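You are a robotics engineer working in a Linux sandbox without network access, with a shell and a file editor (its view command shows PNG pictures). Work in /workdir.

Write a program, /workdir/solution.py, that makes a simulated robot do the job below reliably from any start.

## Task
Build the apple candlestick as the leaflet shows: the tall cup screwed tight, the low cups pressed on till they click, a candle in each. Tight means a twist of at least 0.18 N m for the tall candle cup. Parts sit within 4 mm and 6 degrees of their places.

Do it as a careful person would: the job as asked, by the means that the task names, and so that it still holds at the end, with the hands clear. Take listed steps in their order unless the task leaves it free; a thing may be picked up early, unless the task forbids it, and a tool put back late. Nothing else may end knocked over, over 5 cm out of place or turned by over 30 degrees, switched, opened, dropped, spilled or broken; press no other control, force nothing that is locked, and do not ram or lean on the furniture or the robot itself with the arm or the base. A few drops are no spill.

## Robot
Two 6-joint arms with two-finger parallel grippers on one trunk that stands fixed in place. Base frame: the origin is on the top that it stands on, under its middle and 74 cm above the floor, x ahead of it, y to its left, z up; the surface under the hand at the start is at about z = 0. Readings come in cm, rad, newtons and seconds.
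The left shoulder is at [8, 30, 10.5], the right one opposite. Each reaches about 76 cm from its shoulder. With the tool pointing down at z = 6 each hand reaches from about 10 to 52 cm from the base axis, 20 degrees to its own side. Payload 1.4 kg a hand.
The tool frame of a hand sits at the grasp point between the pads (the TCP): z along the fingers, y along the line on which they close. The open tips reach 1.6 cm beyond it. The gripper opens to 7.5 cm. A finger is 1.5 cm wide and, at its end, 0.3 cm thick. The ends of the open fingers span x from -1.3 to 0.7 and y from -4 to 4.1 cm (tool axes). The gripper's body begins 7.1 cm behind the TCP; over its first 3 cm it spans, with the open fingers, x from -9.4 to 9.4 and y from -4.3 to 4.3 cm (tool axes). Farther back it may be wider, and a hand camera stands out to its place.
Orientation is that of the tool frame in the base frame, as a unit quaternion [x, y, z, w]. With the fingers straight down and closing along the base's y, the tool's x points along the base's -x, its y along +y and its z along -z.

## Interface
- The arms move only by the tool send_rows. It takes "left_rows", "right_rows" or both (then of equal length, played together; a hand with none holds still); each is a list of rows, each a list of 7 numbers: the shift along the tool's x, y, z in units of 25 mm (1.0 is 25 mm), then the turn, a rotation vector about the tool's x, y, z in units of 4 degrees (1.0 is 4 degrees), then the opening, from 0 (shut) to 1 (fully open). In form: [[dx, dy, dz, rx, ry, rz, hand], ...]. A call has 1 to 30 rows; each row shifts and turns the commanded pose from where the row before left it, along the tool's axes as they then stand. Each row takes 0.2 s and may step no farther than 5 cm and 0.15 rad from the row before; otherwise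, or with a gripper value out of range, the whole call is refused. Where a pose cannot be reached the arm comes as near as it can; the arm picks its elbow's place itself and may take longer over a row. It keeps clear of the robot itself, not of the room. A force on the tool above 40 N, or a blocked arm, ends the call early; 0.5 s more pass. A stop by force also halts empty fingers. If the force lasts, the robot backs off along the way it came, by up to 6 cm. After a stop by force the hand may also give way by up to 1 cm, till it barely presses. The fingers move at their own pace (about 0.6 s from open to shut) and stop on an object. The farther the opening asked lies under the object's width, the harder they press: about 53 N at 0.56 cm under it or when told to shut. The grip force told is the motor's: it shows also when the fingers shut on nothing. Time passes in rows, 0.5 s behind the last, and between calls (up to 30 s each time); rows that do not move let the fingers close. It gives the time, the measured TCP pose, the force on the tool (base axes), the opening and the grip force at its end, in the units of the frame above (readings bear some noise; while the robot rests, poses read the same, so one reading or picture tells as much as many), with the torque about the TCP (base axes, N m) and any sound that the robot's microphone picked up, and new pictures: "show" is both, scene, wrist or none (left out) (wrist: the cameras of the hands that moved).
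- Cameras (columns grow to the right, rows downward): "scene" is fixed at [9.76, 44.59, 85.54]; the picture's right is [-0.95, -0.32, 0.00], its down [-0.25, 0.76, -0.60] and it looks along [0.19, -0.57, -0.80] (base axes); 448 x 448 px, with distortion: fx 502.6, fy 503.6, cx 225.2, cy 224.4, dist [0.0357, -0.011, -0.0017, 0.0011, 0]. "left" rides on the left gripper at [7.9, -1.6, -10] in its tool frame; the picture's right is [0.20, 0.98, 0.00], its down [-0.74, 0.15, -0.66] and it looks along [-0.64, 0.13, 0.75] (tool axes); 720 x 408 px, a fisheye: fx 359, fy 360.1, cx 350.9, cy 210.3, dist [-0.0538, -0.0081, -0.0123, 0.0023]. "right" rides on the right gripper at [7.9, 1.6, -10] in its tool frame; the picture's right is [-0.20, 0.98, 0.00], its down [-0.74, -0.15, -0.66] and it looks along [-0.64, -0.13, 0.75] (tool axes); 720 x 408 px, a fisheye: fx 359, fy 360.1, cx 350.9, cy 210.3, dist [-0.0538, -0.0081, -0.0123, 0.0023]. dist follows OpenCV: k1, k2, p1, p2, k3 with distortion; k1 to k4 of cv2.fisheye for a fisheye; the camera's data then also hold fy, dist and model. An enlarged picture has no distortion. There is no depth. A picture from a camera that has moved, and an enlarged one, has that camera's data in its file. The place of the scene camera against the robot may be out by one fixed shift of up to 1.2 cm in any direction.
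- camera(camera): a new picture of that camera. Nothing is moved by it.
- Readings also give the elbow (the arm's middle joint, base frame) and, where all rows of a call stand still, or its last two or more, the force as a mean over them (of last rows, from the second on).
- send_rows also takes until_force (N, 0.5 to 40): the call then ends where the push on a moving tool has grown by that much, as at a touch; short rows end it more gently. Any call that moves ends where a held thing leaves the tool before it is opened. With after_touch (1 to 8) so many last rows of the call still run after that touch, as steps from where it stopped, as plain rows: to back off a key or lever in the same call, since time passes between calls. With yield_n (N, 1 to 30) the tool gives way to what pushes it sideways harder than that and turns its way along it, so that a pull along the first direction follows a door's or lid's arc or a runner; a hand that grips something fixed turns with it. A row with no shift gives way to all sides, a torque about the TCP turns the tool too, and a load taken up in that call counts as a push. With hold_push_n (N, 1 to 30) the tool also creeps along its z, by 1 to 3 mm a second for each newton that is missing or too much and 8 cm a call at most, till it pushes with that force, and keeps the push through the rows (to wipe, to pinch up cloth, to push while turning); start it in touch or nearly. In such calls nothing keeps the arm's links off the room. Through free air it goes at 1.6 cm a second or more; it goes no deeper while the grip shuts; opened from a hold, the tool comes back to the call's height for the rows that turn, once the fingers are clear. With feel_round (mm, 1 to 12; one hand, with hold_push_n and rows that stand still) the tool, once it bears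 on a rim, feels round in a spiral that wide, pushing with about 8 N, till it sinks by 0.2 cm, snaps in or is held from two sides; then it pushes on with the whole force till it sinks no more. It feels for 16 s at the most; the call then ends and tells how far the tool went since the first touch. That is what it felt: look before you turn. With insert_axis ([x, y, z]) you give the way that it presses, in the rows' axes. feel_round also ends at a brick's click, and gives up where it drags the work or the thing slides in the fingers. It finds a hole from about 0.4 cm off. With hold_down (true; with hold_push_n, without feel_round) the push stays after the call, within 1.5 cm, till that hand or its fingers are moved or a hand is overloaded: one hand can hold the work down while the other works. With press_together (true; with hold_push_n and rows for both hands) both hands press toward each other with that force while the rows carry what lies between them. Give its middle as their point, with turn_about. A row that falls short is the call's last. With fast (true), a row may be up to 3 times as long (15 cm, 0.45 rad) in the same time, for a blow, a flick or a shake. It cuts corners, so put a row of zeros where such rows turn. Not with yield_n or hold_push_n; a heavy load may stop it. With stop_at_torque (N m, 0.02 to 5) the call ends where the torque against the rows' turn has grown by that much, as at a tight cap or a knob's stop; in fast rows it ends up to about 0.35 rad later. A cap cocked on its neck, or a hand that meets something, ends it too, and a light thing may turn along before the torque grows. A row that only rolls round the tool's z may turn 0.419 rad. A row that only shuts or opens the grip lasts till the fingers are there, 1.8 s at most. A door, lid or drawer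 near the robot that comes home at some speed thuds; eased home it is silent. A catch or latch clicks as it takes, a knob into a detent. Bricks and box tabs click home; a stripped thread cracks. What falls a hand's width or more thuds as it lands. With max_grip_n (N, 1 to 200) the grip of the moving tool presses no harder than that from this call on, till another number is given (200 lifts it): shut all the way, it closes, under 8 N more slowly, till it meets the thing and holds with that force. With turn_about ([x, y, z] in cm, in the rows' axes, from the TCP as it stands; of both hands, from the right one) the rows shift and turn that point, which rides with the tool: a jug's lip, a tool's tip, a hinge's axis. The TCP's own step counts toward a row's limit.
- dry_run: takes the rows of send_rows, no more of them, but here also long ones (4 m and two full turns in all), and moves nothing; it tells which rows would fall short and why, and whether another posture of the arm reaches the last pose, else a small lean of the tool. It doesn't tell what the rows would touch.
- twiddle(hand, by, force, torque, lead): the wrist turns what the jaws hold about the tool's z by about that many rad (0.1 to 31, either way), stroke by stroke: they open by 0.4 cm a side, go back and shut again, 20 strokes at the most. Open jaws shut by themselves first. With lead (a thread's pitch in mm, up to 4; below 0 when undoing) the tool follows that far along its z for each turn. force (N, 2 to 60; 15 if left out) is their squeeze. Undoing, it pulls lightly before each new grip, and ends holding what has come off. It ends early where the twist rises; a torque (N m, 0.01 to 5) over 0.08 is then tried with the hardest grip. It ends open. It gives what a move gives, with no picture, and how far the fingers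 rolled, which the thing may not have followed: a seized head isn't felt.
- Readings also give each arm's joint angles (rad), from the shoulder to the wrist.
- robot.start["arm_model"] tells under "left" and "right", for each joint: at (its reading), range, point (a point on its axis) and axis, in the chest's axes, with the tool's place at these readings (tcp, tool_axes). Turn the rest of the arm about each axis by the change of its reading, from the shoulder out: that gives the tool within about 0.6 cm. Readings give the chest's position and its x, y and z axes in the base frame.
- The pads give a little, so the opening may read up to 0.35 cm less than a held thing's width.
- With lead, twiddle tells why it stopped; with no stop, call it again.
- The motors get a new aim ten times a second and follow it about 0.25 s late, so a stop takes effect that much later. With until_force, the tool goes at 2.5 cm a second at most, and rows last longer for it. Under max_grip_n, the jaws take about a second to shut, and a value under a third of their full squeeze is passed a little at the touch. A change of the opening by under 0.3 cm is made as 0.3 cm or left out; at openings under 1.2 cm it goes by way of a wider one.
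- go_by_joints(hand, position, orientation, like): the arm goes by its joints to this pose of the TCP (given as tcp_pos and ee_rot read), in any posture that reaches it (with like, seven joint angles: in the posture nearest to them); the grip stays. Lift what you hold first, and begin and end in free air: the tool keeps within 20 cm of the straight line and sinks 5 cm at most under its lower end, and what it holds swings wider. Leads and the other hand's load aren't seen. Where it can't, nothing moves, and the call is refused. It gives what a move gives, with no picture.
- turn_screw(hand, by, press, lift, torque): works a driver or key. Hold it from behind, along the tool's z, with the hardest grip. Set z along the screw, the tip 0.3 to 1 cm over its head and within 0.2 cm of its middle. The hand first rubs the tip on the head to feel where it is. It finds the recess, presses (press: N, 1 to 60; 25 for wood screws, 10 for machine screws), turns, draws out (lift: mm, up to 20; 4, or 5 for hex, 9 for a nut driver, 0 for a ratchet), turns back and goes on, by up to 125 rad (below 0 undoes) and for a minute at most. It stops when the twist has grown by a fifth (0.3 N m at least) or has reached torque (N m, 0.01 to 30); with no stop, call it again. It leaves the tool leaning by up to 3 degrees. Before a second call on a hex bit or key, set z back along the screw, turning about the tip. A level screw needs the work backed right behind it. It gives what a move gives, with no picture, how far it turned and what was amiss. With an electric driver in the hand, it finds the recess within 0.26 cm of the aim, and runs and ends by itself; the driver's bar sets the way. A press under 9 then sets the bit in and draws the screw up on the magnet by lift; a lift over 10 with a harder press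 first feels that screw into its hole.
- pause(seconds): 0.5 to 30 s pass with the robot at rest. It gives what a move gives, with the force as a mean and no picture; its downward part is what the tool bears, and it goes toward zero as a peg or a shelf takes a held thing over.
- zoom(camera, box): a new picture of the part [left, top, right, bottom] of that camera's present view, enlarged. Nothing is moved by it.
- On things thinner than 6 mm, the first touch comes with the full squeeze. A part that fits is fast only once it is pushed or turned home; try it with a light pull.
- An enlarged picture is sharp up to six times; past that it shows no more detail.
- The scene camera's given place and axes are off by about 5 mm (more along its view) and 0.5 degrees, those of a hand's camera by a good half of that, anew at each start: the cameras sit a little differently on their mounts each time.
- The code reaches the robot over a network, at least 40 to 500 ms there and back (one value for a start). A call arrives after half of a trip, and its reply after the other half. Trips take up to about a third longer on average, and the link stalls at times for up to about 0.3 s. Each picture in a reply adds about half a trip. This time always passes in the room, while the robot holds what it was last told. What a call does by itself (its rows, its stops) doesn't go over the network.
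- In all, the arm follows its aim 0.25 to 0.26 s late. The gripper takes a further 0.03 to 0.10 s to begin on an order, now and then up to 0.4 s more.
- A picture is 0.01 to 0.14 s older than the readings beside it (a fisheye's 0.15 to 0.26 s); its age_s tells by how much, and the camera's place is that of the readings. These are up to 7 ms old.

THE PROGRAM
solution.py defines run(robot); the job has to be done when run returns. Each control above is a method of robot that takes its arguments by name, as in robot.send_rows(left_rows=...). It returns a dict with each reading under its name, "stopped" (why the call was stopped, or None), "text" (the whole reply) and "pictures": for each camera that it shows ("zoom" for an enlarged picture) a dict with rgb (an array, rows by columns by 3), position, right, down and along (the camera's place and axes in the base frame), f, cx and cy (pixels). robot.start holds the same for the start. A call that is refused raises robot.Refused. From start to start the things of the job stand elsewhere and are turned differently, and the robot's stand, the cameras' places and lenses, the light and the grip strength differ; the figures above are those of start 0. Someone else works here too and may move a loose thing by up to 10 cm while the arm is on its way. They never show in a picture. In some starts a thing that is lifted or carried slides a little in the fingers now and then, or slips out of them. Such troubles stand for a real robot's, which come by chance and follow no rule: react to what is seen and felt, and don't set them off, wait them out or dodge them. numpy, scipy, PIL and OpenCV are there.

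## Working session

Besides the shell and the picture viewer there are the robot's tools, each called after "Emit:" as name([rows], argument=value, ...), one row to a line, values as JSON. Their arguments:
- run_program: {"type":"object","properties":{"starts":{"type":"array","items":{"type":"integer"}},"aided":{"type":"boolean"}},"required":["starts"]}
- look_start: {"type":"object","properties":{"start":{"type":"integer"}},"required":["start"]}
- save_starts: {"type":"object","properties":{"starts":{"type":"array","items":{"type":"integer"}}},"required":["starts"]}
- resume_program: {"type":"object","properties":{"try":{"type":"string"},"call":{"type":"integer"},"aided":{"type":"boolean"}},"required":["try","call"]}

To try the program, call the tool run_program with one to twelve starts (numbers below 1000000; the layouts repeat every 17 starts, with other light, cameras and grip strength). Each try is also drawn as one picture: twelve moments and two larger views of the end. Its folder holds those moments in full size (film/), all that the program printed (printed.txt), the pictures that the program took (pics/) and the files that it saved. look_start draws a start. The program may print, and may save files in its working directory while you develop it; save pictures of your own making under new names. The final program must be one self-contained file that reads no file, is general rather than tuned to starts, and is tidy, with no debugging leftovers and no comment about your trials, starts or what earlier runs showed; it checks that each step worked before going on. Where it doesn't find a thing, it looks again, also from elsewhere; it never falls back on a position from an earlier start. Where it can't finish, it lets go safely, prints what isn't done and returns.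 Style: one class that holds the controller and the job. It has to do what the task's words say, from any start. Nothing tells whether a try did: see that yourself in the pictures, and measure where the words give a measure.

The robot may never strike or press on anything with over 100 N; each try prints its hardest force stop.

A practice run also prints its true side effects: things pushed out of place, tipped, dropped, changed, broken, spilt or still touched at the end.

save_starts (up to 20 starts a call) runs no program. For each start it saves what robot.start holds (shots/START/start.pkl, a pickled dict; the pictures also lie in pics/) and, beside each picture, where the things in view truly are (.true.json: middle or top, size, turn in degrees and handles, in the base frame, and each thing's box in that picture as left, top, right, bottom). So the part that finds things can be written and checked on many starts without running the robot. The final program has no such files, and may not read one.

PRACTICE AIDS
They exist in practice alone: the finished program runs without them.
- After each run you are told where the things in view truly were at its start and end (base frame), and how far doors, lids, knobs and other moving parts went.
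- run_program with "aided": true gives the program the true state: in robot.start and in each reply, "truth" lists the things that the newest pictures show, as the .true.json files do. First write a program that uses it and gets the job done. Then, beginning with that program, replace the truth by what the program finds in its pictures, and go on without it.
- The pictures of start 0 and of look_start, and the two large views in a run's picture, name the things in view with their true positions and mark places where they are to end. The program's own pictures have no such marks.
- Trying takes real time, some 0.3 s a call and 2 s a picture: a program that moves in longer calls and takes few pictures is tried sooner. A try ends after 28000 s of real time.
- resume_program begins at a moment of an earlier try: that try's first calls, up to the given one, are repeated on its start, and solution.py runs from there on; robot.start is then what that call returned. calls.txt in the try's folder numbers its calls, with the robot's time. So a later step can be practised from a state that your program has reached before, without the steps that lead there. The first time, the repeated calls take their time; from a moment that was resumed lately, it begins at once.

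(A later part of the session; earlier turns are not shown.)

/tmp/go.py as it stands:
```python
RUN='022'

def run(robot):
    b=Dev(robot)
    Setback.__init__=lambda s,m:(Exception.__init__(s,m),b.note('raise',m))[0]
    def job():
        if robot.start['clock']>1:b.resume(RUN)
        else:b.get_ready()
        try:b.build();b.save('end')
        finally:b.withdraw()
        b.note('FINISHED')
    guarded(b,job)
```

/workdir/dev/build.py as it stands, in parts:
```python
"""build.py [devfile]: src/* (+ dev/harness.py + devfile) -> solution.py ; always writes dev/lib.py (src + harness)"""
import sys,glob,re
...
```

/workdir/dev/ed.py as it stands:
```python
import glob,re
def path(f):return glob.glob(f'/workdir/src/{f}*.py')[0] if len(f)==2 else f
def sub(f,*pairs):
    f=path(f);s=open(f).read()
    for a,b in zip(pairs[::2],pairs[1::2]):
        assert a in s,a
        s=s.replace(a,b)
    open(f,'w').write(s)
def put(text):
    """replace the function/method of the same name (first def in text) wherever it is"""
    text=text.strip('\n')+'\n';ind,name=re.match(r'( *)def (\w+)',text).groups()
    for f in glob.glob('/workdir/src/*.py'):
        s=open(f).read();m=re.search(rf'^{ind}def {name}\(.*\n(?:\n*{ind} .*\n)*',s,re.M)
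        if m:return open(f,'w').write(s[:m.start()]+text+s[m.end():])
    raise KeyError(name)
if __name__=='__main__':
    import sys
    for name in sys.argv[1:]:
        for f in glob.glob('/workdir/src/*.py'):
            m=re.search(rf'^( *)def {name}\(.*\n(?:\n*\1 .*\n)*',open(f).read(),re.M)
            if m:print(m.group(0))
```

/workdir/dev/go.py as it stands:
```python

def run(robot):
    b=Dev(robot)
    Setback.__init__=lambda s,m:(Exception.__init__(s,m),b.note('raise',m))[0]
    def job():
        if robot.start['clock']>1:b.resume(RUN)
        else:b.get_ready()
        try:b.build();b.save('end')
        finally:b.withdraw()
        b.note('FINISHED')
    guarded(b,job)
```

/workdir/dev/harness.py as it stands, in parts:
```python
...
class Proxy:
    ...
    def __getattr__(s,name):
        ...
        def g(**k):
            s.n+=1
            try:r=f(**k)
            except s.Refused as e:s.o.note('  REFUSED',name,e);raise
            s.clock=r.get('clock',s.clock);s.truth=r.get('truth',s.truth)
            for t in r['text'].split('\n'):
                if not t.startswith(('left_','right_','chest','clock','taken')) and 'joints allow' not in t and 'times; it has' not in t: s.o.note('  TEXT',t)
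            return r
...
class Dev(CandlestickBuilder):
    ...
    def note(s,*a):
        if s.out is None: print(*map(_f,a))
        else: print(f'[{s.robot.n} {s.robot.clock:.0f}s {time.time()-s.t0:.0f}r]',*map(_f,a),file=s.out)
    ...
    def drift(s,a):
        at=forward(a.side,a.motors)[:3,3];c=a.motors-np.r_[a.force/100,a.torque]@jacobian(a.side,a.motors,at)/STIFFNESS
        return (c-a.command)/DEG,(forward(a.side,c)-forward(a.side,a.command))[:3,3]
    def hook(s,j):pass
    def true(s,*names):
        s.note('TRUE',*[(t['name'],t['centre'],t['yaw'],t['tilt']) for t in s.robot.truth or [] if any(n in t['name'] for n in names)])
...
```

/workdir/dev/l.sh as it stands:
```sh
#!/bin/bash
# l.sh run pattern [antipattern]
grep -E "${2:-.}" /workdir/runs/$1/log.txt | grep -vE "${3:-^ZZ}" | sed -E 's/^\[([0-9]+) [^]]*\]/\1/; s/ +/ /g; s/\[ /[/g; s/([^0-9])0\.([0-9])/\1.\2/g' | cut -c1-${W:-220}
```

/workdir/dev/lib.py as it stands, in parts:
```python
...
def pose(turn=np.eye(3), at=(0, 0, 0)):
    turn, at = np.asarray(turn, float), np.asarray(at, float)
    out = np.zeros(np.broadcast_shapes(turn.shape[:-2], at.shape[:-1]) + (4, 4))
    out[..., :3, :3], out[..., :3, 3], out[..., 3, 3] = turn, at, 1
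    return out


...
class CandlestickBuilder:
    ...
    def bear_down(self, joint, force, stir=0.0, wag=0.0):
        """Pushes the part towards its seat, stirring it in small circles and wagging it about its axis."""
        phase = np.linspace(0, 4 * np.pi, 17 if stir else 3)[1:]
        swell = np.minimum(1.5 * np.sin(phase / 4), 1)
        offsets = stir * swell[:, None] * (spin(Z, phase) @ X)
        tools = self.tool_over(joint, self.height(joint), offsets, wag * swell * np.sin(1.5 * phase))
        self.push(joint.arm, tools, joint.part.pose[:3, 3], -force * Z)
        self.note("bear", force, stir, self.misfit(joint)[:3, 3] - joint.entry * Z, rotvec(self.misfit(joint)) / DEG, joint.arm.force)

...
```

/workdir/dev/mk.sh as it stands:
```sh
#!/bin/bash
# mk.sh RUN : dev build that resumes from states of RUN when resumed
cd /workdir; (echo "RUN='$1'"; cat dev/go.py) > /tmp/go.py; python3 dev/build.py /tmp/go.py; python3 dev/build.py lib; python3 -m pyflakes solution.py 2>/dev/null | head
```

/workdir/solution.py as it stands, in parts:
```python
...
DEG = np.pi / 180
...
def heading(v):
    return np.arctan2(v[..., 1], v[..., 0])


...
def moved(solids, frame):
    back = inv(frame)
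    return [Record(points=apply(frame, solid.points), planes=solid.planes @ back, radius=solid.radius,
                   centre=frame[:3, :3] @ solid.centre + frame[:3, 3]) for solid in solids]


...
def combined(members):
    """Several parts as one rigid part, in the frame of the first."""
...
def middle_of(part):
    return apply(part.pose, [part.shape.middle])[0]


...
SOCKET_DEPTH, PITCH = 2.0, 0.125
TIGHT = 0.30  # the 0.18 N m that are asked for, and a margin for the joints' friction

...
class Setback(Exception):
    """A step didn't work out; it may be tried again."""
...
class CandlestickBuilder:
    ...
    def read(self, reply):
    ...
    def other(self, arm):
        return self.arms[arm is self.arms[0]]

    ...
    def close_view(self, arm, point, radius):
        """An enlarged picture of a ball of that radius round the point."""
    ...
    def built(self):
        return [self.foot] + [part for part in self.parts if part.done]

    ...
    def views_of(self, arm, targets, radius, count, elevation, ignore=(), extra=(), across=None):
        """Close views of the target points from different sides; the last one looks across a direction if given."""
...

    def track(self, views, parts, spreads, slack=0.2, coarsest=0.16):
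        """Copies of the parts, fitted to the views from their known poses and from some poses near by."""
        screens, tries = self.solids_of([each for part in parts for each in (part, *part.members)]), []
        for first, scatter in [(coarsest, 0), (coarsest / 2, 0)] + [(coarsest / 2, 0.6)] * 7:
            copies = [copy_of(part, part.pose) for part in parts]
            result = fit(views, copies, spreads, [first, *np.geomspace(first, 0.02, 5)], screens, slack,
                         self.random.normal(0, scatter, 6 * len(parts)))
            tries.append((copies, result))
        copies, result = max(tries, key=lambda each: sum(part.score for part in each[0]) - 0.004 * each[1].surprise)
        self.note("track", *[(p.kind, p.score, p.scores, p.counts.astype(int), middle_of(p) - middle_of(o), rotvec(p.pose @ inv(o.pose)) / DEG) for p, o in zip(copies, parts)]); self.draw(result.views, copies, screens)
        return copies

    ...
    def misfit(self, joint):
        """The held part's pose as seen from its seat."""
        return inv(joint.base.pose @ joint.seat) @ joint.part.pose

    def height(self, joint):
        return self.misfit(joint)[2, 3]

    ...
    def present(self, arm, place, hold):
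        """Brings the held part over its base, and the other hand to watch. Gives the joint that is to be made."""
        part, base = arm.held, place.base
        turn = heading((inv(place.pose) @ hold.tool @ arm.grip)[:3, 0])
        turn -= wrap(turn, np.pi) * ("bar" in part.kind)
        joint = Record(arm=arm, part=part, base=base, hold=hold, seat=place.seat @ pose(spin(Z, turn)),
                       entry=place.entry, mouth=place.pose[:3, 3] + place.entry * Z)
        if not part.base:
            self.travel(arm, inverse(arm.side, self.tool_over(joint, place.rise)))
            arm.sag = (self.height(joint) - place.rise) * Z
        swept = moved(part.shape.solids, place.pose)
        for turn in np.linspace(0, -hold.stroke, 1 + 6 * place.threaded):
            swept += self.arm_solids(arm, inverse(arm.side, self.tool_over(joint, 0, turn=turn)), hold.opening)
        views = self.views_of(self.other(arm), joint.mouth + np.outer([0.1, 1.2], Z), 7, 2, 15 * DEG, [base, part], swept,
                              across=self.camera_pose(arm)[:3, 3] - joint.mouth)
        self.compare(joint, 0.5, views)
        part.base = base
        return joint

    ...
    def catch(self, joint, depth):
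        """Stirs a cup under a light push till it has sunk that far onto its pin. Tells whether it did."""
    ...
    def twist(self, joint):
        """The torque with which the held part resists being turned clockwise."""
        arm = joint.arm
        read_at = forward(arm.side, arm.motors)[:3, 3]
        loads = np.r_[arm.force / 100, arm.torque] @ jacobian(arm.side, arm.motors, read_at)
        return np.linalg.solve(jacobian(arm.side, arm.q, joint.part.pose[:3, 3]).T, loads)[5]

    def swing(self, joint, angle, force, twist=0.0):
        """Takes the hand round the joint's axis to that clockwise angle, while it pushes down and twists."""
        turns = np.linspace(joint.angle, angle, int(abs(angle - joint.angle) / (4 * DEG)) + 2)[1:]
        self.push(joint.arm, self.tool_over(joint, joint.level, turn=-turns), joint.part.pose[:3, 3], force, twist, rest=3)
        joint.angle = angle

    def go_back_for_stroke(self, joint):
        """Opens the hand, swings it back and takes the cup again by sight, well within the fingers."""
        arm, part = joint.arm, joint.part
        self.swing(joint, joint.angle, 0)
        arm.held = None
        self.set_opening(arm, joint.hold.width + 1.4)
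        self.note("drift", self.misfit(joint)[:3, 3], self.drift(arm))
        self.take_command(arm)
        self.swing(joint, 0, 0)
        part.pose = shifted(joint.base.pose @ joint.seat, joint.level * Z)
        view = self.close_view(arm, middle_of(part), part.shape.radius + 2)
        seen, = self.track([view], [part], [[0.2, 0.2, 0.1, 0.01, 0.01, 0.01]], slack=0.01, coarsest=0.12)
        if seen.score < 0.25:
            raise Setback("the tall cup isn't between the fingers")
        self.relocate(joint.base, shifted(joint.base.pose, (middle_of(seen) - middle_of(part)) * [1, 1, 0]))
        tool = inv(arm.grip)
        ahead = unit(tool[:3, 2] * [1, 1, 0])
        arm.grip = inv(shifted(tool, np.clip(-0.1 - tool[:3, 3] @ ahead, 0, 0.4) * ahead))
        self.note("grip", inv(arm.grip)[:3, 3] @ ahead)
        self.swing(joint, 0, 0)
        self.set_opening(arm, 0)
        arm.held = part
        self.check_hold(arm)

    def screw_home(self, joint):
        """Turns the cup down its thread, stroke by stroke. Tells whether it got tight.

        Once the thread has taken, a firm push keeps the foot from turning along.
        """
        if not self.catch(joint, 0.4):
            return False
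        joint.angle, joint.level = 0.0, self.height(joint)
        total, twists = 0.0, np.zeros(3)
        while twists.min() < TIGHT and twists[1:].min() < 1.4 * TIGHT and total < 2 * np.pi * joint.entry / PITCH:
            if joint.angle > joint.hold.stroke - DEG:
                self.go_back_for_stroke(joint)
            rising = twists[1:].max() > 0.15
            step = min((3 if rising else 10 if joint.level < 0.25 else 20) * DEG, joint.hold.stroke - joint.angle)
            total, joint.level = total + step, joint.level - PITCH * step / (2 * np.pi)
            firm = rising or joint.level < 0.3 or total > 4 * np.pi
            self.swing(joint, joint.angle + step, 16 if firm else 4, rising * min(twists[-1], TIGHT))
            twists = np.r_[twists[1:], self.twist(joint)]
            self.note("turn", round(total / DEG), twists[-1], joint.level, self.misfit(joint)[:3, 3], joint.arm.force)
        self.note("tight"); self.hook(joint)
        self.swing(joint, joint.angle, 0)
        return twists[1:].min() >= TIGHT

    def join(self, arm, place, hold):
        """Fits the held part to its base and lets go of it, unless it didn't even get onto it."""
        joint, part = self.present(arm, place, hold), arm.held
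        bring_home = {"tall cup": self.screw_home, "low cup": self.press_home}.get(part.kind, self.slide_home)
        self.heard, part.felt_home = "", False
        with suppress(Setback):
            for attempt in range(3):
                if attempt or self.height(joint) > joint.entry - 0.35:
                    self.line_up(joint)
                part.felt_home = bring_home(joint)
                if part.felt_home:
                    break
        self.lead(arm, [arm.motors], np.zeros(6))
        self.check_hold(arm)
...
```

```bash
cd /workdir; python3 - <<'E'
import sys;sys.path.insert(0,'dev')
from ed import *
sub('75','joint.part.pose[:3, 3], -force * Z)','joint.part.pose[:3, 3], force)')
E
W=210 dev/l.sh 024_start27 "." "track" | awk '$1>=755' | sed -E 's/candlestick |candle //g; s/\(long arm[^)]*\)[^)]*\)//; s/\(short arm \([^)]*\)/(sa/' | awk '/extra/{printf "%s ",$0; next}{print}' | cut -c1-190
```

```text
755 grip -.10
759 turn 1360 .12 .05 [-.36 .34 -1.1 ] [1. .8 14.5]
760 turn 1370 .09 .04 [-.34 .22 -.99] [.4 .6 14.3]
761 turn 1380 .04 .04 [-.31 .19 -.82] [1. .7 14. ]
762 turn 1390 -.03 .04 [-.27 .16 -1.05] [-1.2 -1.3 15.1]
763 turn 1400 -.09 .03 [-.27 .13 -.91] [-.9 -1.2 14.6]
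764 turn 1410 -.12 .03 [-.24 .11 -.46] [-2.1 -1.3 15.9]
765 turn 1420 -.16 .03 [-.18 .17 -.36] [-1.3 -1.2 16.1]
766 turn 1430 -.20 .02 [-.02 .24 -.35] [-.8 -.9 16.1]
767 turn 1440 -.16 .02 [.02 .18 -.37] [-.2 -.7 14.9]
769 drift [.05 .05 -.35] ([.34 .52 .16 .5 .14 -.1 ] [-.21 .15 -.54])
772 grip -.10
776 turn 1450 .17 .02 [-.27 .28 -1.08] [.9 1.4 15.2]
777 turn 1453 .15 .01 [-.26 .22 -1.04] [.4 .7 14.6]
778 turn 1456 .15 .01 [-.2 .2 -.92] [.9 .2 14.3]
779 turn 1466 .12 .01 [-.3 .2 -1.01] [1.4 1.1 14.6]
780 turn 1476 .25 .01 [-.16 .1 -1.03] [.5 -1.1 15.4]
781 turn 1479 .32 .01 [-.21 .07 -.83] [2.2 1.7 14.4]
782 turn 1482 .32 .00 [-.18 .04 -.96] [1.1 .3 15.8]
783 turn 1485 .28 .00 [-.16 .09 -.73] [.6 -.9 14.6]
784 turn 1488 .21 .00 [-.14 .02 -.79] [-.1 .3 15. ]
785 turn 1491 .12 .00 [-.09 .05 -.67] [1.1 .7 16.5]
786 turn 1494 .09 .00 [-.1 .06 -.59] [.2 .7 17. ]
787 turn 1504 .20 -.00 [-.04 .03 -.46] [.7 -2. 17.1]
788 turn 1507 -.01 -.00 [-.05 -.07 -.39] [2.1 .4 16.2]
789 turn 1510 .00 -.01 [.03 -.09 -.4 ] [3.1 -.6 16.2]
790 turn 1520 -.14 -.01 [.02 -.29 -.42] [3.7 .2 16. ]
791 turn 1530 .00 -.01 [-.04 -.42 -.44] [3.6 -.8 15.5]
793 drift [.11 -.44 -.41] ([-.2 -.47 -.01 1.6 .53 1.25] [0. -.37 .1 ])
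796 grip -.10
800 turn 1540 .42 -.02 [-.49 .33 -1.28] [1.3 -.8 14.6]
801 turn 1543 .66 -.02 [-.46 .26 -1.03] [-1.1 -2.3 14.1]
802 turn 1546 .73 -.02 [-.43 .28 -1.09] [-1.5 -3.8 14.3]
802 tight
803 TRUE (foot (37.90 2.70 9.10) -90.00 0)  (sa -2.00 0) (tall cup (37.90 2.70 18.30) -154.00 0)
804 extra 3 .54 [-.38 .12 -1.18] [-4. -3.4 13.4] 805 TRUE (foot (37.90 2.90 9.10) -92.00 0)  (sa -4.00 0) (tall cup (37.90 2.90 18.30) -157.00 0)
806 extra 6 .78 [-.26 .27 -1. ] [-3.2 -3.6 13. ] 807 TRUE (foot (37.80 2.90 9.10) -92.00 0)  (sa -4.00 0) (tall cup (37.80 2.90 18.30) -159.00 0)
808 extra 9 .66 [-.24 .16 -.98] [-1.9 -1.7 13.4] 809 TRUE (foot (37.80 3.00 9.10) -93.00 0)  (sa -5.00 0) (tall cup (37.80 3.00 18.30) -161.00 0)
810 extra 12 .90 [-.2 .24 -.93] [-.9 -1.9 13.7] 811 TRUE (foot (37.80 3.00 9.10) -94.00 0)  (sa -6.00 0) (tall cup (37.80 3.00 18.30) -163.00 0)
812 extra 15 .75 [-.22 .17 -.89] [.6 .9 13.9] 813 TRUE (foot (37.80 3.00 9.10) -94.00 0)  (sa -7.00 0) (tall cup (37.80 3.00 18.30) -167.00 0)
814 extra 18 .82 [-.19 .18 -.85] [1.5 2.4 13.9] 815 TRUE (foot (37.80 3.00 9.10) -95.00 0)  (sa -8.00 0) (tall cup (37.80 3.00 18.30) -169.00 0)
816 extra 21 .52 [-.17 .13 -.82] [2.7 3.3 12.5] 817 TRUE (foot (37.80 3.00 9.10) -96.00 0)  (sa -8.00 0) (tall cup (37.80 3.00 18.30) -169.00 0)
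818 extra 24 .64 [-.09 .2 -.8 ] [2.4 1.7 12.7] 819 TRUE (foot (37.80 3.00 9.10) -96.00 0)  (sa -8.00 0) (tall cup (37.80 3.00 18.30) -170.00 0)
820 TEXT stops so far: 1
820 TEXT stopped in row 8 (right hand): the arm was blocked; the commanded pose is now the measured one
820 raise the right arm stopped short: stopped in row 8 (right hand): the arm was blocked; the commanded pose is now the measured one
821 TEXT stops so far: 1
822 TEXT stops so far: 1
823 TEXT stops so far: 1
824 TEXT stops so far: 1
825 TEXT stops so far: 1
826 TEXT stops so far: 1
827 TEXT stops so far: 1
828 TEXT stops so far: 1
829 TEXT stops so far: 1
831 TEXT stops so far: 1
832 TEXT stops so far: 1
833 confirm tall cup .67 .55 [.02 .04 .01] [.15 .11 5.52]
833 regrip tall cup
834 TEXT stops so far: 1
835 TEXT stops so far: 1
837 TEXT stops so far: 1
837 settle [.01 -.13 .24]
839 TEXT stops so far: 1
839 settle [-.07 -.18 .2 ]
840 TEXT stops so far: 1
840 settle [.16 -.09 -.06]
841 TEXT stops so far: 1
841 settle [-.14 -.03 -.27]
842 TEXT stops so far: 1
842 settle [.07 .14 -.21]
843 TEXT stops so far: 1
843 gripped 2.45 2.70
844 TEXT stops so far: 1
845 TEXT stops so far: 1
846 TEXT stops so far: 1
848 TEXT stops so far: 1
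849 TEXT stops so far: 1
851 seen [-.05 .09 -1.08] [-.27 .3 8.35]
852 TEXT stops so far: 1
852 bear 2 0 [.23 .01 -.98] [-.79 -.06 1.41] [1. -1.4 0. ]
854 seen [-.02 .04 -1.08] [.05 -.14 7.47]
855 TEXT stops so far: 1
856 TEXT stops so far: 1
857 TEXT stops so far: 1
857 turn 10 .22 .01 [-.46 .64 -.71] [-3.1 -.6 15.6]
858 TEXT stops so far: 1
858 turn 13 .29 .01 [-.41 .56 -.93] [-4.6 .6 14. ]
859 TEXT stops so far: 1
859 turn 16 .22 .01 [-.41 .5 -.93] [-4.3 1.8 13.9]
860 TEXT stops so far: 1
860 turn 19 .18 .01 [-.34 .44 -.94] [-2.9 .9 13.9]
861 TEXT stops so far: 1
861 turn 22 .38 .01 [-.31 .44 -.83] [-4.9 .7 12.6]
862 TEXT stops so far: 1
862 turn 25 .18 .01 [-.31 .38 -.9 ] [-3.1 2.4 12.3]
863 TEXT stops so far: 1
863 turn 28 .26 .01 [-.19 .43 -.92] [-4.2 1. 13.3]
864 TEXT stops so far: 1
864 turn 31 -.01 .01 [-.26 .34 -.88] [-1.6 2.5 11.8]
865 TEXT stops so far: 1
865 turn 34 -.03 .01 [-.11 .33 -.87] [-1.7 1.9 12.3]
866 TEXT stops so far: 1
866 turn 44 .16 .00 [-.09 .09 -1.06] [-2.5 .6 12.1]
867 TEXT stops so far: 1
867 turn 47 .34 .00 [-.15 .13 -.72] [-.4 -.9 11.3]
868 TEXT stops so far: 1
868 turn 50 .59 -.00 [-.18 .08 -.92] [0. -2. 11.7]
869 TEXT stops so far: 1
869 turn 53 .54 -.00 [-.18 .18 -.88] [0. -1.7 12. ]
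869 tight
870 TRUE (foot (37.30 3.80 9.10) -110.00 0)  (sa -22.00 0) (tall cup (37.30 3.80 18.30) 174.00 0)
871 TEXT stops so far: 1
871 extra 3 .56 [-.21 .17 -1.02] [-.1 -.1 12.3] 872 TRUE (foot (37.30 3.80 9.10) -110.00 0)  (sa -22.00 0) (tall cup (37.30 3.80 18.30) 174.00 0)
873 TEXT stops so far: 1
873 extra 6 .66 [-.18 .19 -1.03] [-1.4 .7 13.9] 874 TRUE (foot (37.30 3.90 9.10) -111.00 0)  (sa -23.00 0) (tall cup (37.30 3.90 18.30) 173.00 0)
875 TEXT stops so far: 1
875 extra 9 .61 [-.23 .19 -1.01] [-.6 0. 13.6] 876 TRUE (foot (37.30 4.00 9.10) -112.00 0)  (sa -24.00 0) (tall cup (37.30 4.00 18.30) 171.00 0)
877 TEXT stops so far: 1
877 extra 12 .56 [-.24 .2 -.96] [-.2 .2 14.2] 878 TRUE (foot (37.30 4.00 9.10) -112.00 0)  (sa -24.00 0) (tall cup (37.30 4.00 18.30) 171.00 0)
879 TEXT stops so far: 1
879 extra 15 .51 [-.23 .2 -.88] [-.6 .7 13.2] 880 TRUE (foot (37.30 4.00 9.10) -112.00 0)  (sa -24.00 0) (tall cup (37.30 4.00 18.30) 171.00 0)
881 TEXT stops so far: 1
881 extra 18 .56 [-.26 .11 -.82] [-2.4 1.4 13.3] 882 TRUE (foot (37.30 4.00 9.10) -112.00 0)  (sa -24.00 0) (tall cup (37.30 4.00 18.30) 170.00 0)
883 TEXT stops so far: 1
883 extra 21 .40 [-.31 .18 -.7 ] [-.3 -1.8 13.6] 884 TRUE (foot (37.30 4.00 9.10) -112.00 0)  (sa -24.00 0) (tall cup (37.30 4.00 18.30) 170.00 0)
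885 TEXT stops so far: 1
885 extra 24 .41 [-.25 .11 -.68] [-1.4 -.7 13.6] 886 TRUE (foot (37.30 4.00 9.10) -112.00 0)  (sa -24.00 0) (tall cup (37.30 4.00 18.30) 170.00 0)
887 TEXT stops so far: 1
887 extra 27 .36 [-.35 .28 -1.52] [-.7 -1. 21.2] 888 TRUE (foot (37.30 4.00 9.10) -112.00 0)  (sa -24.00 0) (tall cup (37.40 4.00 18.30) 170.00 0)
889 TEXT stops so far: 1
889 extra 30 .31 [-.35 .22 -1.51] [-1.7 -1.8 20.6] 890 TRUE (foot (37.40 4.00 9.10) -112.00 0)  (sa -24.00 0) (tall cup (37.40 4.00 18.30) 170.00 0)
891 TEXT stops so far: 1
891 extra 33 .30 [-.36 .23 -1.5 ] [-2.8 -2.3 20.6] 892 TRUE (foot (37.40 4.00 9.10) -112.00 0)  (sa -25.00 0) (tall cup (37.40 4.00 18.30) 170.00 0)
893 TEXT stops so far: 1
893 extra 36 .16 [-.42 .17 -1.47] [-1.7 -1.9 20.5] 894 TRUE (foot (37.40 4.00 9.10) -112.00 0)  (sa -25.00 0) (tall cup (37.40 4.00 18.30) 170.00 0)
895 TEXT stops so far: 1
895 extra 39 .18 [-.44 .15 -1.47] [-2.8 -2.6 20.6] 896 TRUE (foot (37.40 4.00 9.10) -112.00 0)  (sa -25.00 0) (tall cup (37.40 4.00 18.30) 170.00 0)
897 TEXT stops so far: 1
897 extra 42 .45 [-.36 .07 -1.33] [-4.3 -2.9 20.6] 898 TRUE (foot (37.40 4.00 9.10) -112.00 0)  (sa -25.00 0) (tall cup (37.40 4.00 18.30) 170.00 0)
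899 TEXT stops so far: 1
899 extra 45 .34 [-.45 .04 -1.26] [-2.2 -2.4 21. ] 900 TRUE (foot (37.40 4.00 9.10) -112.00 0)  (sa -25.00 0) (tall cup (37.40 4.00 18.30) 170.00 0)
901 TEXT stops so far: 1
901 extra 48 .46 [-.45 .03 -1.14] [-3.8 -3.6 21.5] 902 TRUE (foot (37.40 4.00 9.10) -112.00 0)  (sa -25.00 0) (tall cup (37.40 4.00 18.30) 169.00 0)
903 TEXT stops so far: 1
903 extra 51 .56 [-.47 0. -1.02] [-4.2 -3. 21.8] 904 TRUE (foot (37.40 4.00 9.10) -112.00 0)  (sa -25.00 0) (tall cup (37.40 4.00 18.30) 169.00 0)
905 TEXT stops so far: 1
905 extra 54 .62 [-.55 .03 -1. ] [-5. -.3 21.2] 906 TRUE (foot (37.40 4.00 9.10) -113.00 0)  (sa -25.00 0) (tall cup (37.40 4.00 18.30) 169.00 0)
906 raise the left arm can't push there
907 TEXT stops so far: 1
908 TEXT stops so far: 1
909 TEXT stops so far: 1
909 raise the left arm can't go straight there
909 SETBACK the left arm can't go straight there
910 TEXT stops so far: 1
911 TEXT stops so far: 1
912 TEXT stops so far: 1
913 TEXT stops so far: 1
915 TEXT stops so far: 1
916 TEXT stops so far: 1
917 confirm tall cup .63 .56 [-0. .01 -.01] [-.39 -1. 13.59]
917 regrip tall cup
918 TEXT stops so far: 1
919 TEXT stops so far: 1
920 TEXT stops so far: 1
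922 TEXT stops so far: 1
922 settle [-.03 -.3 .07]
924 TEXT stops so far: 1
924 settle [.01 -.19 .14]
925 TEXT stops so far: 1
925 settle [.04 -.01 -.06]
926 TEXT stops so far: 1
926 gripped 2.64 2.70
927 TEXT stops so far: 1
928 TEXT stops so far: 1
930 TEXT stops so far: 1
931 TEXT stops so far: 1
933 seen [-.04 .01 -1.1 ] [.05 -.03 13.32]
934 TEXT stops so far: 1
934 bear 2 0 [-.01 .23 -.99] [.08 -.03 .75] [.4 -1.1 -.7]
936 seen [-.03 -0. -1.08] [-.05 .03 .71]
937 TEXT stops so far: 1
938 TEXT stops so far: 1
939 TEXT stops so far: 1
939 turn 10 .26 .01 [-.23 -.45 -.59] [-.8 -1.9 15. ]
940 TEXT stops so far: 1
940 turn 13 .46 .01 [-.22 -.41 -.61] [-1.3 -.7 14.2]
941 TEXT stops so far: 1
941 turn 16 .38 .01 [-.27 -.43 -.66] [-2.4 .6 13.3]
942 TEXT stops so far: 1
942 turn 19 .37 .01 [-.27 -.41 -.68] [-2.8 1.1 13.6]
942 tight
943 TRUE (foot (37.40 4.00 9.10) -113.00 0)  (sa -25.00 0) (tall cup (37.40 4.00 18.30) 168.00 0)
944 TEXT stops so far: 1
944 extra 3 .41 [-.27 -.38 -.7 ] [-3. .5 13.8] 945 TRUE (foot (37.40 4.00 9.10) -113.00 0)  (sa -25.00 0) (tall cup (37.40 4.00 18.30) 167.00 0)
946 TEXT stops so far: 1
946 extra 6 .39 [-.23 -.38 -.71] [-1.7 .7 13.5] 947 TRUE (foot (37.40 4.00 9.10) -113.00 0)  (sa -26.00 0) (tall cup (37.40 4.00 18.30) 167.00 0)
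948 TEXT stops so far: 1
948 extra 9 .36 [-.19 -.34 -.74] [-2. .8 13.7] 949 TRUE (foot (37.40 4.00 9.10) -113.00 0)  (sa -26.00 0) (tall cup (37.40 4.00 18.30) 167.00 0)
950 TEXT stops so far: 1
950 extra 12 .38 [-.17 -.3 -.69] [-1. .4 12.6] 951 TRUE (foot (37.40 4.00 9.10) -113.00 0)  (sa -26.00 0) (tall cup (37.40 4.00 18.30) 167.00 0)
952 TEXT stops so far: 1
952 extra 15 .26 [-.12 -.27 -.7 ] [-.6 .5 12.1] 953 TRUE (foot (37.40 4.00 9.10) -113.00 0)  (sa -26.00 0) (tall cup (37.40 4.00 18.30) 167.00 0)
954 TEXT stops so far: 1
954 extra 18 .34 [-.1 -.15 -.74] [-.9 -.6 12.7] 955 TRUE (foot (37.40 4.00 9.10) -113.00 0)  (sa -26.00 0) (tall cup (37.40 4.00 18.30) 167.00 0)
956 TEXT stops so far: 1
956 extra 21 .29 [0. -.14 -.72] [1.1 -.7 11. ] 957 TRUE (foot (37.40 4.00 9.10) -113.00 0)  (sa -26.00 0) (tall cup (37.40 4.00 18.30) 167.00 0)
958 TEXT stops so far: 1
958 extra 24 .22 [.02 -.08 -.7 ] [-.4 -.8 10.4] 959 TRUE (foot (37.40 4.00 9.10) -113.00 0)  (sa -26.00 0) (tall cup (37.40 4.00 18.30) 167.00 0)
960 TEXT stops so far: 1
960 extra 27 -.11 [-.26 -.26 -1.71] [5.8 -3.1 18.7] 961 TRUE (foot (37.40 4.00 9.10) -113.00 0)  (sa -26.00 0) (tall cup (37.40 4.00 18.30) 167.00 0)
962 TEXT stops so far: 1
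962 extra 30 -.01 [-.29 -.23 -1.69] [4.5 -3.9 17.6] 963 TRUE (foot (37.40 4.00 9.10) -113.00 0)  (sa -26.00 0) (tall cup (37.40 4.00 18.30) 167.00 0)
964 TEXT stops so far: 1
964 extra 33 .04 [-.37 -.24 -1.58] [5.1 -4.8 15.2] 965 TRUE (foot (37.40 4.00 9.10) -113.00 0)  (sa -26.00 0) (tall cup (37.40 4.10 18.30) 167.00 0)
966 TEXT stops so far: 1
966 extra 36 .37 [-.42 -.26 -1.35] [3.9 -6.1 15.5] 967 TRUE (foot (37.40 4.10 9.10) -113.00 0)  (sa -26.00 0) (tall cup (37.40 4.10 18.30) 167.00 0)
968 TEXT stops so far: 1
968 extra 39 .75 [-.4 -.31 -1.63] [2.4 -7.8 16.3] 969 TRUE (foot (37.40 4.10 9.10) -113.00 0)  (sa -26.00 0) (tall cup (37.40 4.10 18.30) 166.00 0)
970 TEXT stops so far: 1
970 extra 42 .72 [-.41 -.55 -1.57] [4.3 -2.9 16.6] 971 TRUE (foot (37.20 4.10 9.10) -115.00 0)  (sa -27.00 0) (tall cup (37.20 4.10 18.30) 164.00 0)
972 TEXT stops so far: 1
972 extra 45 .83 [-.48 -.55 -1.58] [1.8 -4.5 18.6] 973 TRUE (foot (37.20 4.10 9.10) -115.00 0)  (sa -28.00 0) (tall cup (37.20 4.10 18.30) 163.00 0)
974 TEXT stops so far: 1
974 extra 48 .83 [-.37 -.56 -1.54] [1.8 -3.5 18.1] 975 TRUE (foot (37.20 4.10 9.10) -115.00 0)  (sa -28.00 0) (tall cup (37.20 4.10 18.30) 163.00 0)
976 TEXT stops so far: 1
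976 extra 51 .83 [-.38 -.52 -1.53] [.9 -1.8 18.5] 977 TRUE (foot (37.20 4.10 9.10) -115.00 0)  (sa -28.00 0) (tall cup (37.20 4.10 18.30) 162.00 0)
978 TEXT stops so far: 1
978 extra 54 .65 [-.27 -.45 -1.39] [2.5 -2.6 19.2] 979 TRUE (foot (37.20 4.10 9.10) -116.00 0)  (sa -28.00 0) (tall cup (37.20 4.10 18.30) 162.00 0)
980 TEXT stops so far: 1
980 extra 57 .54 [-.47 -.38 -1.56] [1. -1.4 19.9] 981 TRUE (foot (37.20 4.10 9.10) -116.00 0)  (sa -28.00 0) (tall cup (37.20 4.10 18.30) 161.00 0)
982 TEXT stops so far: 1
982 extra 60 .53 [-.52 -.32 -1.56] [.3 -1. 21.1] 983 TRUE (foot (37.20 4.10 9.10) -116.00 0)  (sa -28.00 0) (tall cup (37.20 4.10 18.30) 161.00 0)
984 TEXT stops so far: 1
984 extra 63 .49 [-.49 -.32 -1.54] [.3 -1. 20.2] 985 TRUE (foot (37.20 4.10 9.10) -116.00 0)  (sa -28.00 0) (tall cup (37.20 4.10 18.30) 161.00 0)
986 TEXT stops so far: 1
986 extra 66 .47 [-.46 -.29 -1.53] [-1.7 1.3 21. ] 987 TRUE (foot (37.20 4.10 9.10) -116.00 0)  (sa -29.00 0) (tall cup (37.20 4.10 18.30) 161.00 0)
988 TEXT stops so far: 1
988 extra 69 .53 [-.43 -.22 -1.48] [-1.6 .6 21. ] 989 TRUE (foot (37.20 4.10 9.10) -116.00 0)  (sa -29.00 0) (tall cup (37.20 4.10 18.30) 160.00 0)
990 TEXT stops so far: 1
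990 extra 72 .45 [-.23 -.24 -1.39] [-1.5 .5 20.6] 991 TRUE (foot (37.20 4.10 9.10) -116.00 0)  (sa -29.00 0) (tall cup (37.20 4.10 18.30) 160.00 0)
992 TEXT stops so far: 1
993 TEXT stops so far: 1
994 TEXT stops so far: 1
995 TEXT stops so far: 1
996 TEXT stops so far: 1
997 TEXT stops so far: 1
998 TEXT stops so far: 1
999 TEXT stops so far: 1
1000 TEXT stops so far: 1
1002 TEXT stops so far: 1
1003 confirm tall cup .67 .51 [-.04 -.05 .02] [-.12 .12 9.27]
1004 TEXT stops so far: 1
1005 TEXT stops so far: 1
1007 TEXT stops so far: 1
1008 TEXT stops so far: 1
1010 TEXT stops so far: 1
1011 TEXT stops so far: 1
1012 TEXT stops so far: 1
1013 TEXT stops so far: 1
1015 TEXT stops so far: 1
1016 TEXT stops so far: 1
1017 align [.46 .62 .57 .48] [-.12 -.08 -.16] [.01 -.27 -2.86]
1017 aligned
1017 FINISHED
```

```bash
cd /workdir; python3 - <<'E'
import sys;sys.path.insert(0,'dev')
from ed import *
sub('dev/harness.py',"'clock','taken'))","'clock','taken','stops so far'))",'''    def hook(s,j):pass
''','''    def yaws(s):
        T={t['name']:t for t in s.robot.truth or []}
        return [T[n]['yaw'] if n in T else None for n in('tall candle cup','candlestick foot','short candle arm')]
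''')
put('''
    def screw_home(self, joint):
        """Turns the cup down its thread, stroke by stroke. Tells whether it got tight.

        Near the seat the hand pushes so firmly that the foot withstands more than the twist that is asked for.
        The cup is tight when the other hand sees the candlestick turn along all the same.
        """
        if not self.catch(joint, 0.4):
            return False
        joint.angle, joint.level = 0.0, self.height(joint)
        watcher, whole, was_down = self.other(joint.arm), combined(self.built()), joint.level < 0.15
        if not self.views_of(watcher, middle_of(whole)[None], 15, 1, 30 * DEG, self.parts,
                             joint.swept + moved(joint.swept, pose(at=-5 * Z))):
            raise Setback("the candlestick can't be watched")
        self.note("yaws", self.yaws())
        headings, total = [], 0
        while joint.level > -0.15:
            if joint.angle > joint.hold.stroke - DEG:
                self.go_back_for_stroke(joint)
            near = joint.level < 0.13 or bool(headings) or joint.angle > 0 and self.twist(joint) > TIGHT
            step = min((6 if near else 20) * DEG, joint.hold.stroke - joint.angle)
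            joint.level -= PITCH * step / (2 * np.pi)
            total += step
            self.swing(joint, joint.angle + step, 10 if near else 4, TIGHT * near)
            if near:
                view = self.close_view(watcher, middle_of(whole), 15)
                whole, = self.track([view], [whole], [[0.3, 0.3, 0.2, 0.01, 0.01, 0.08]], slack=0.01, coarsest=0.25, guesses=0)
                headings.append(heading((inv(joint.base.pose) @ whole.pose)[:3, 0]))
            self.note("turn", round(total / DEG), round(joint.angle / DEG), self.twist(joint), joint.level, self.misfit(joint)[:3, 3], joint.arm.force, *[h / DEG for h in headings[-1:]], self.yaws() if near else "")
            if near and max(headings[-8:]) - headings[-1] > 2.5 * DEG:
                break
        self.swing(joint, joint.angle, 0)
        if joint.level <= -0.15 and not was_down:
            raise Setback("the tall cup didn't get tight")
        return True
''')
sub('75','''        swept = moved(part.shape.solids, place.pose)
''','''        joint.swept = moved(part.shape.solids, place.pose)
''','            swept += self','            joint.swept += self','''[base, part], swept,
                              across''','''[base, part],
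                              joint.swept, across''','''        self.note("drift", self.misfit(joint)[:3, 3], self.drift(arm))
''','')
sub('20',"TIGHT = 0.30  # the 0.18 N m that are asked for, and a margin for the joints' friction","TIGHT = 0.18")
sub('62','slack=0.2, coarsest=0.16):','slack=0.2, coarsest=0.16, guesses=7):','0.6)] * 7:','0.6)] * guesses:')
E
dev/mk.sh 022; python3 -c "import ast;ast.parse(open('solution.py').read())"
```

```text
(no output)
```

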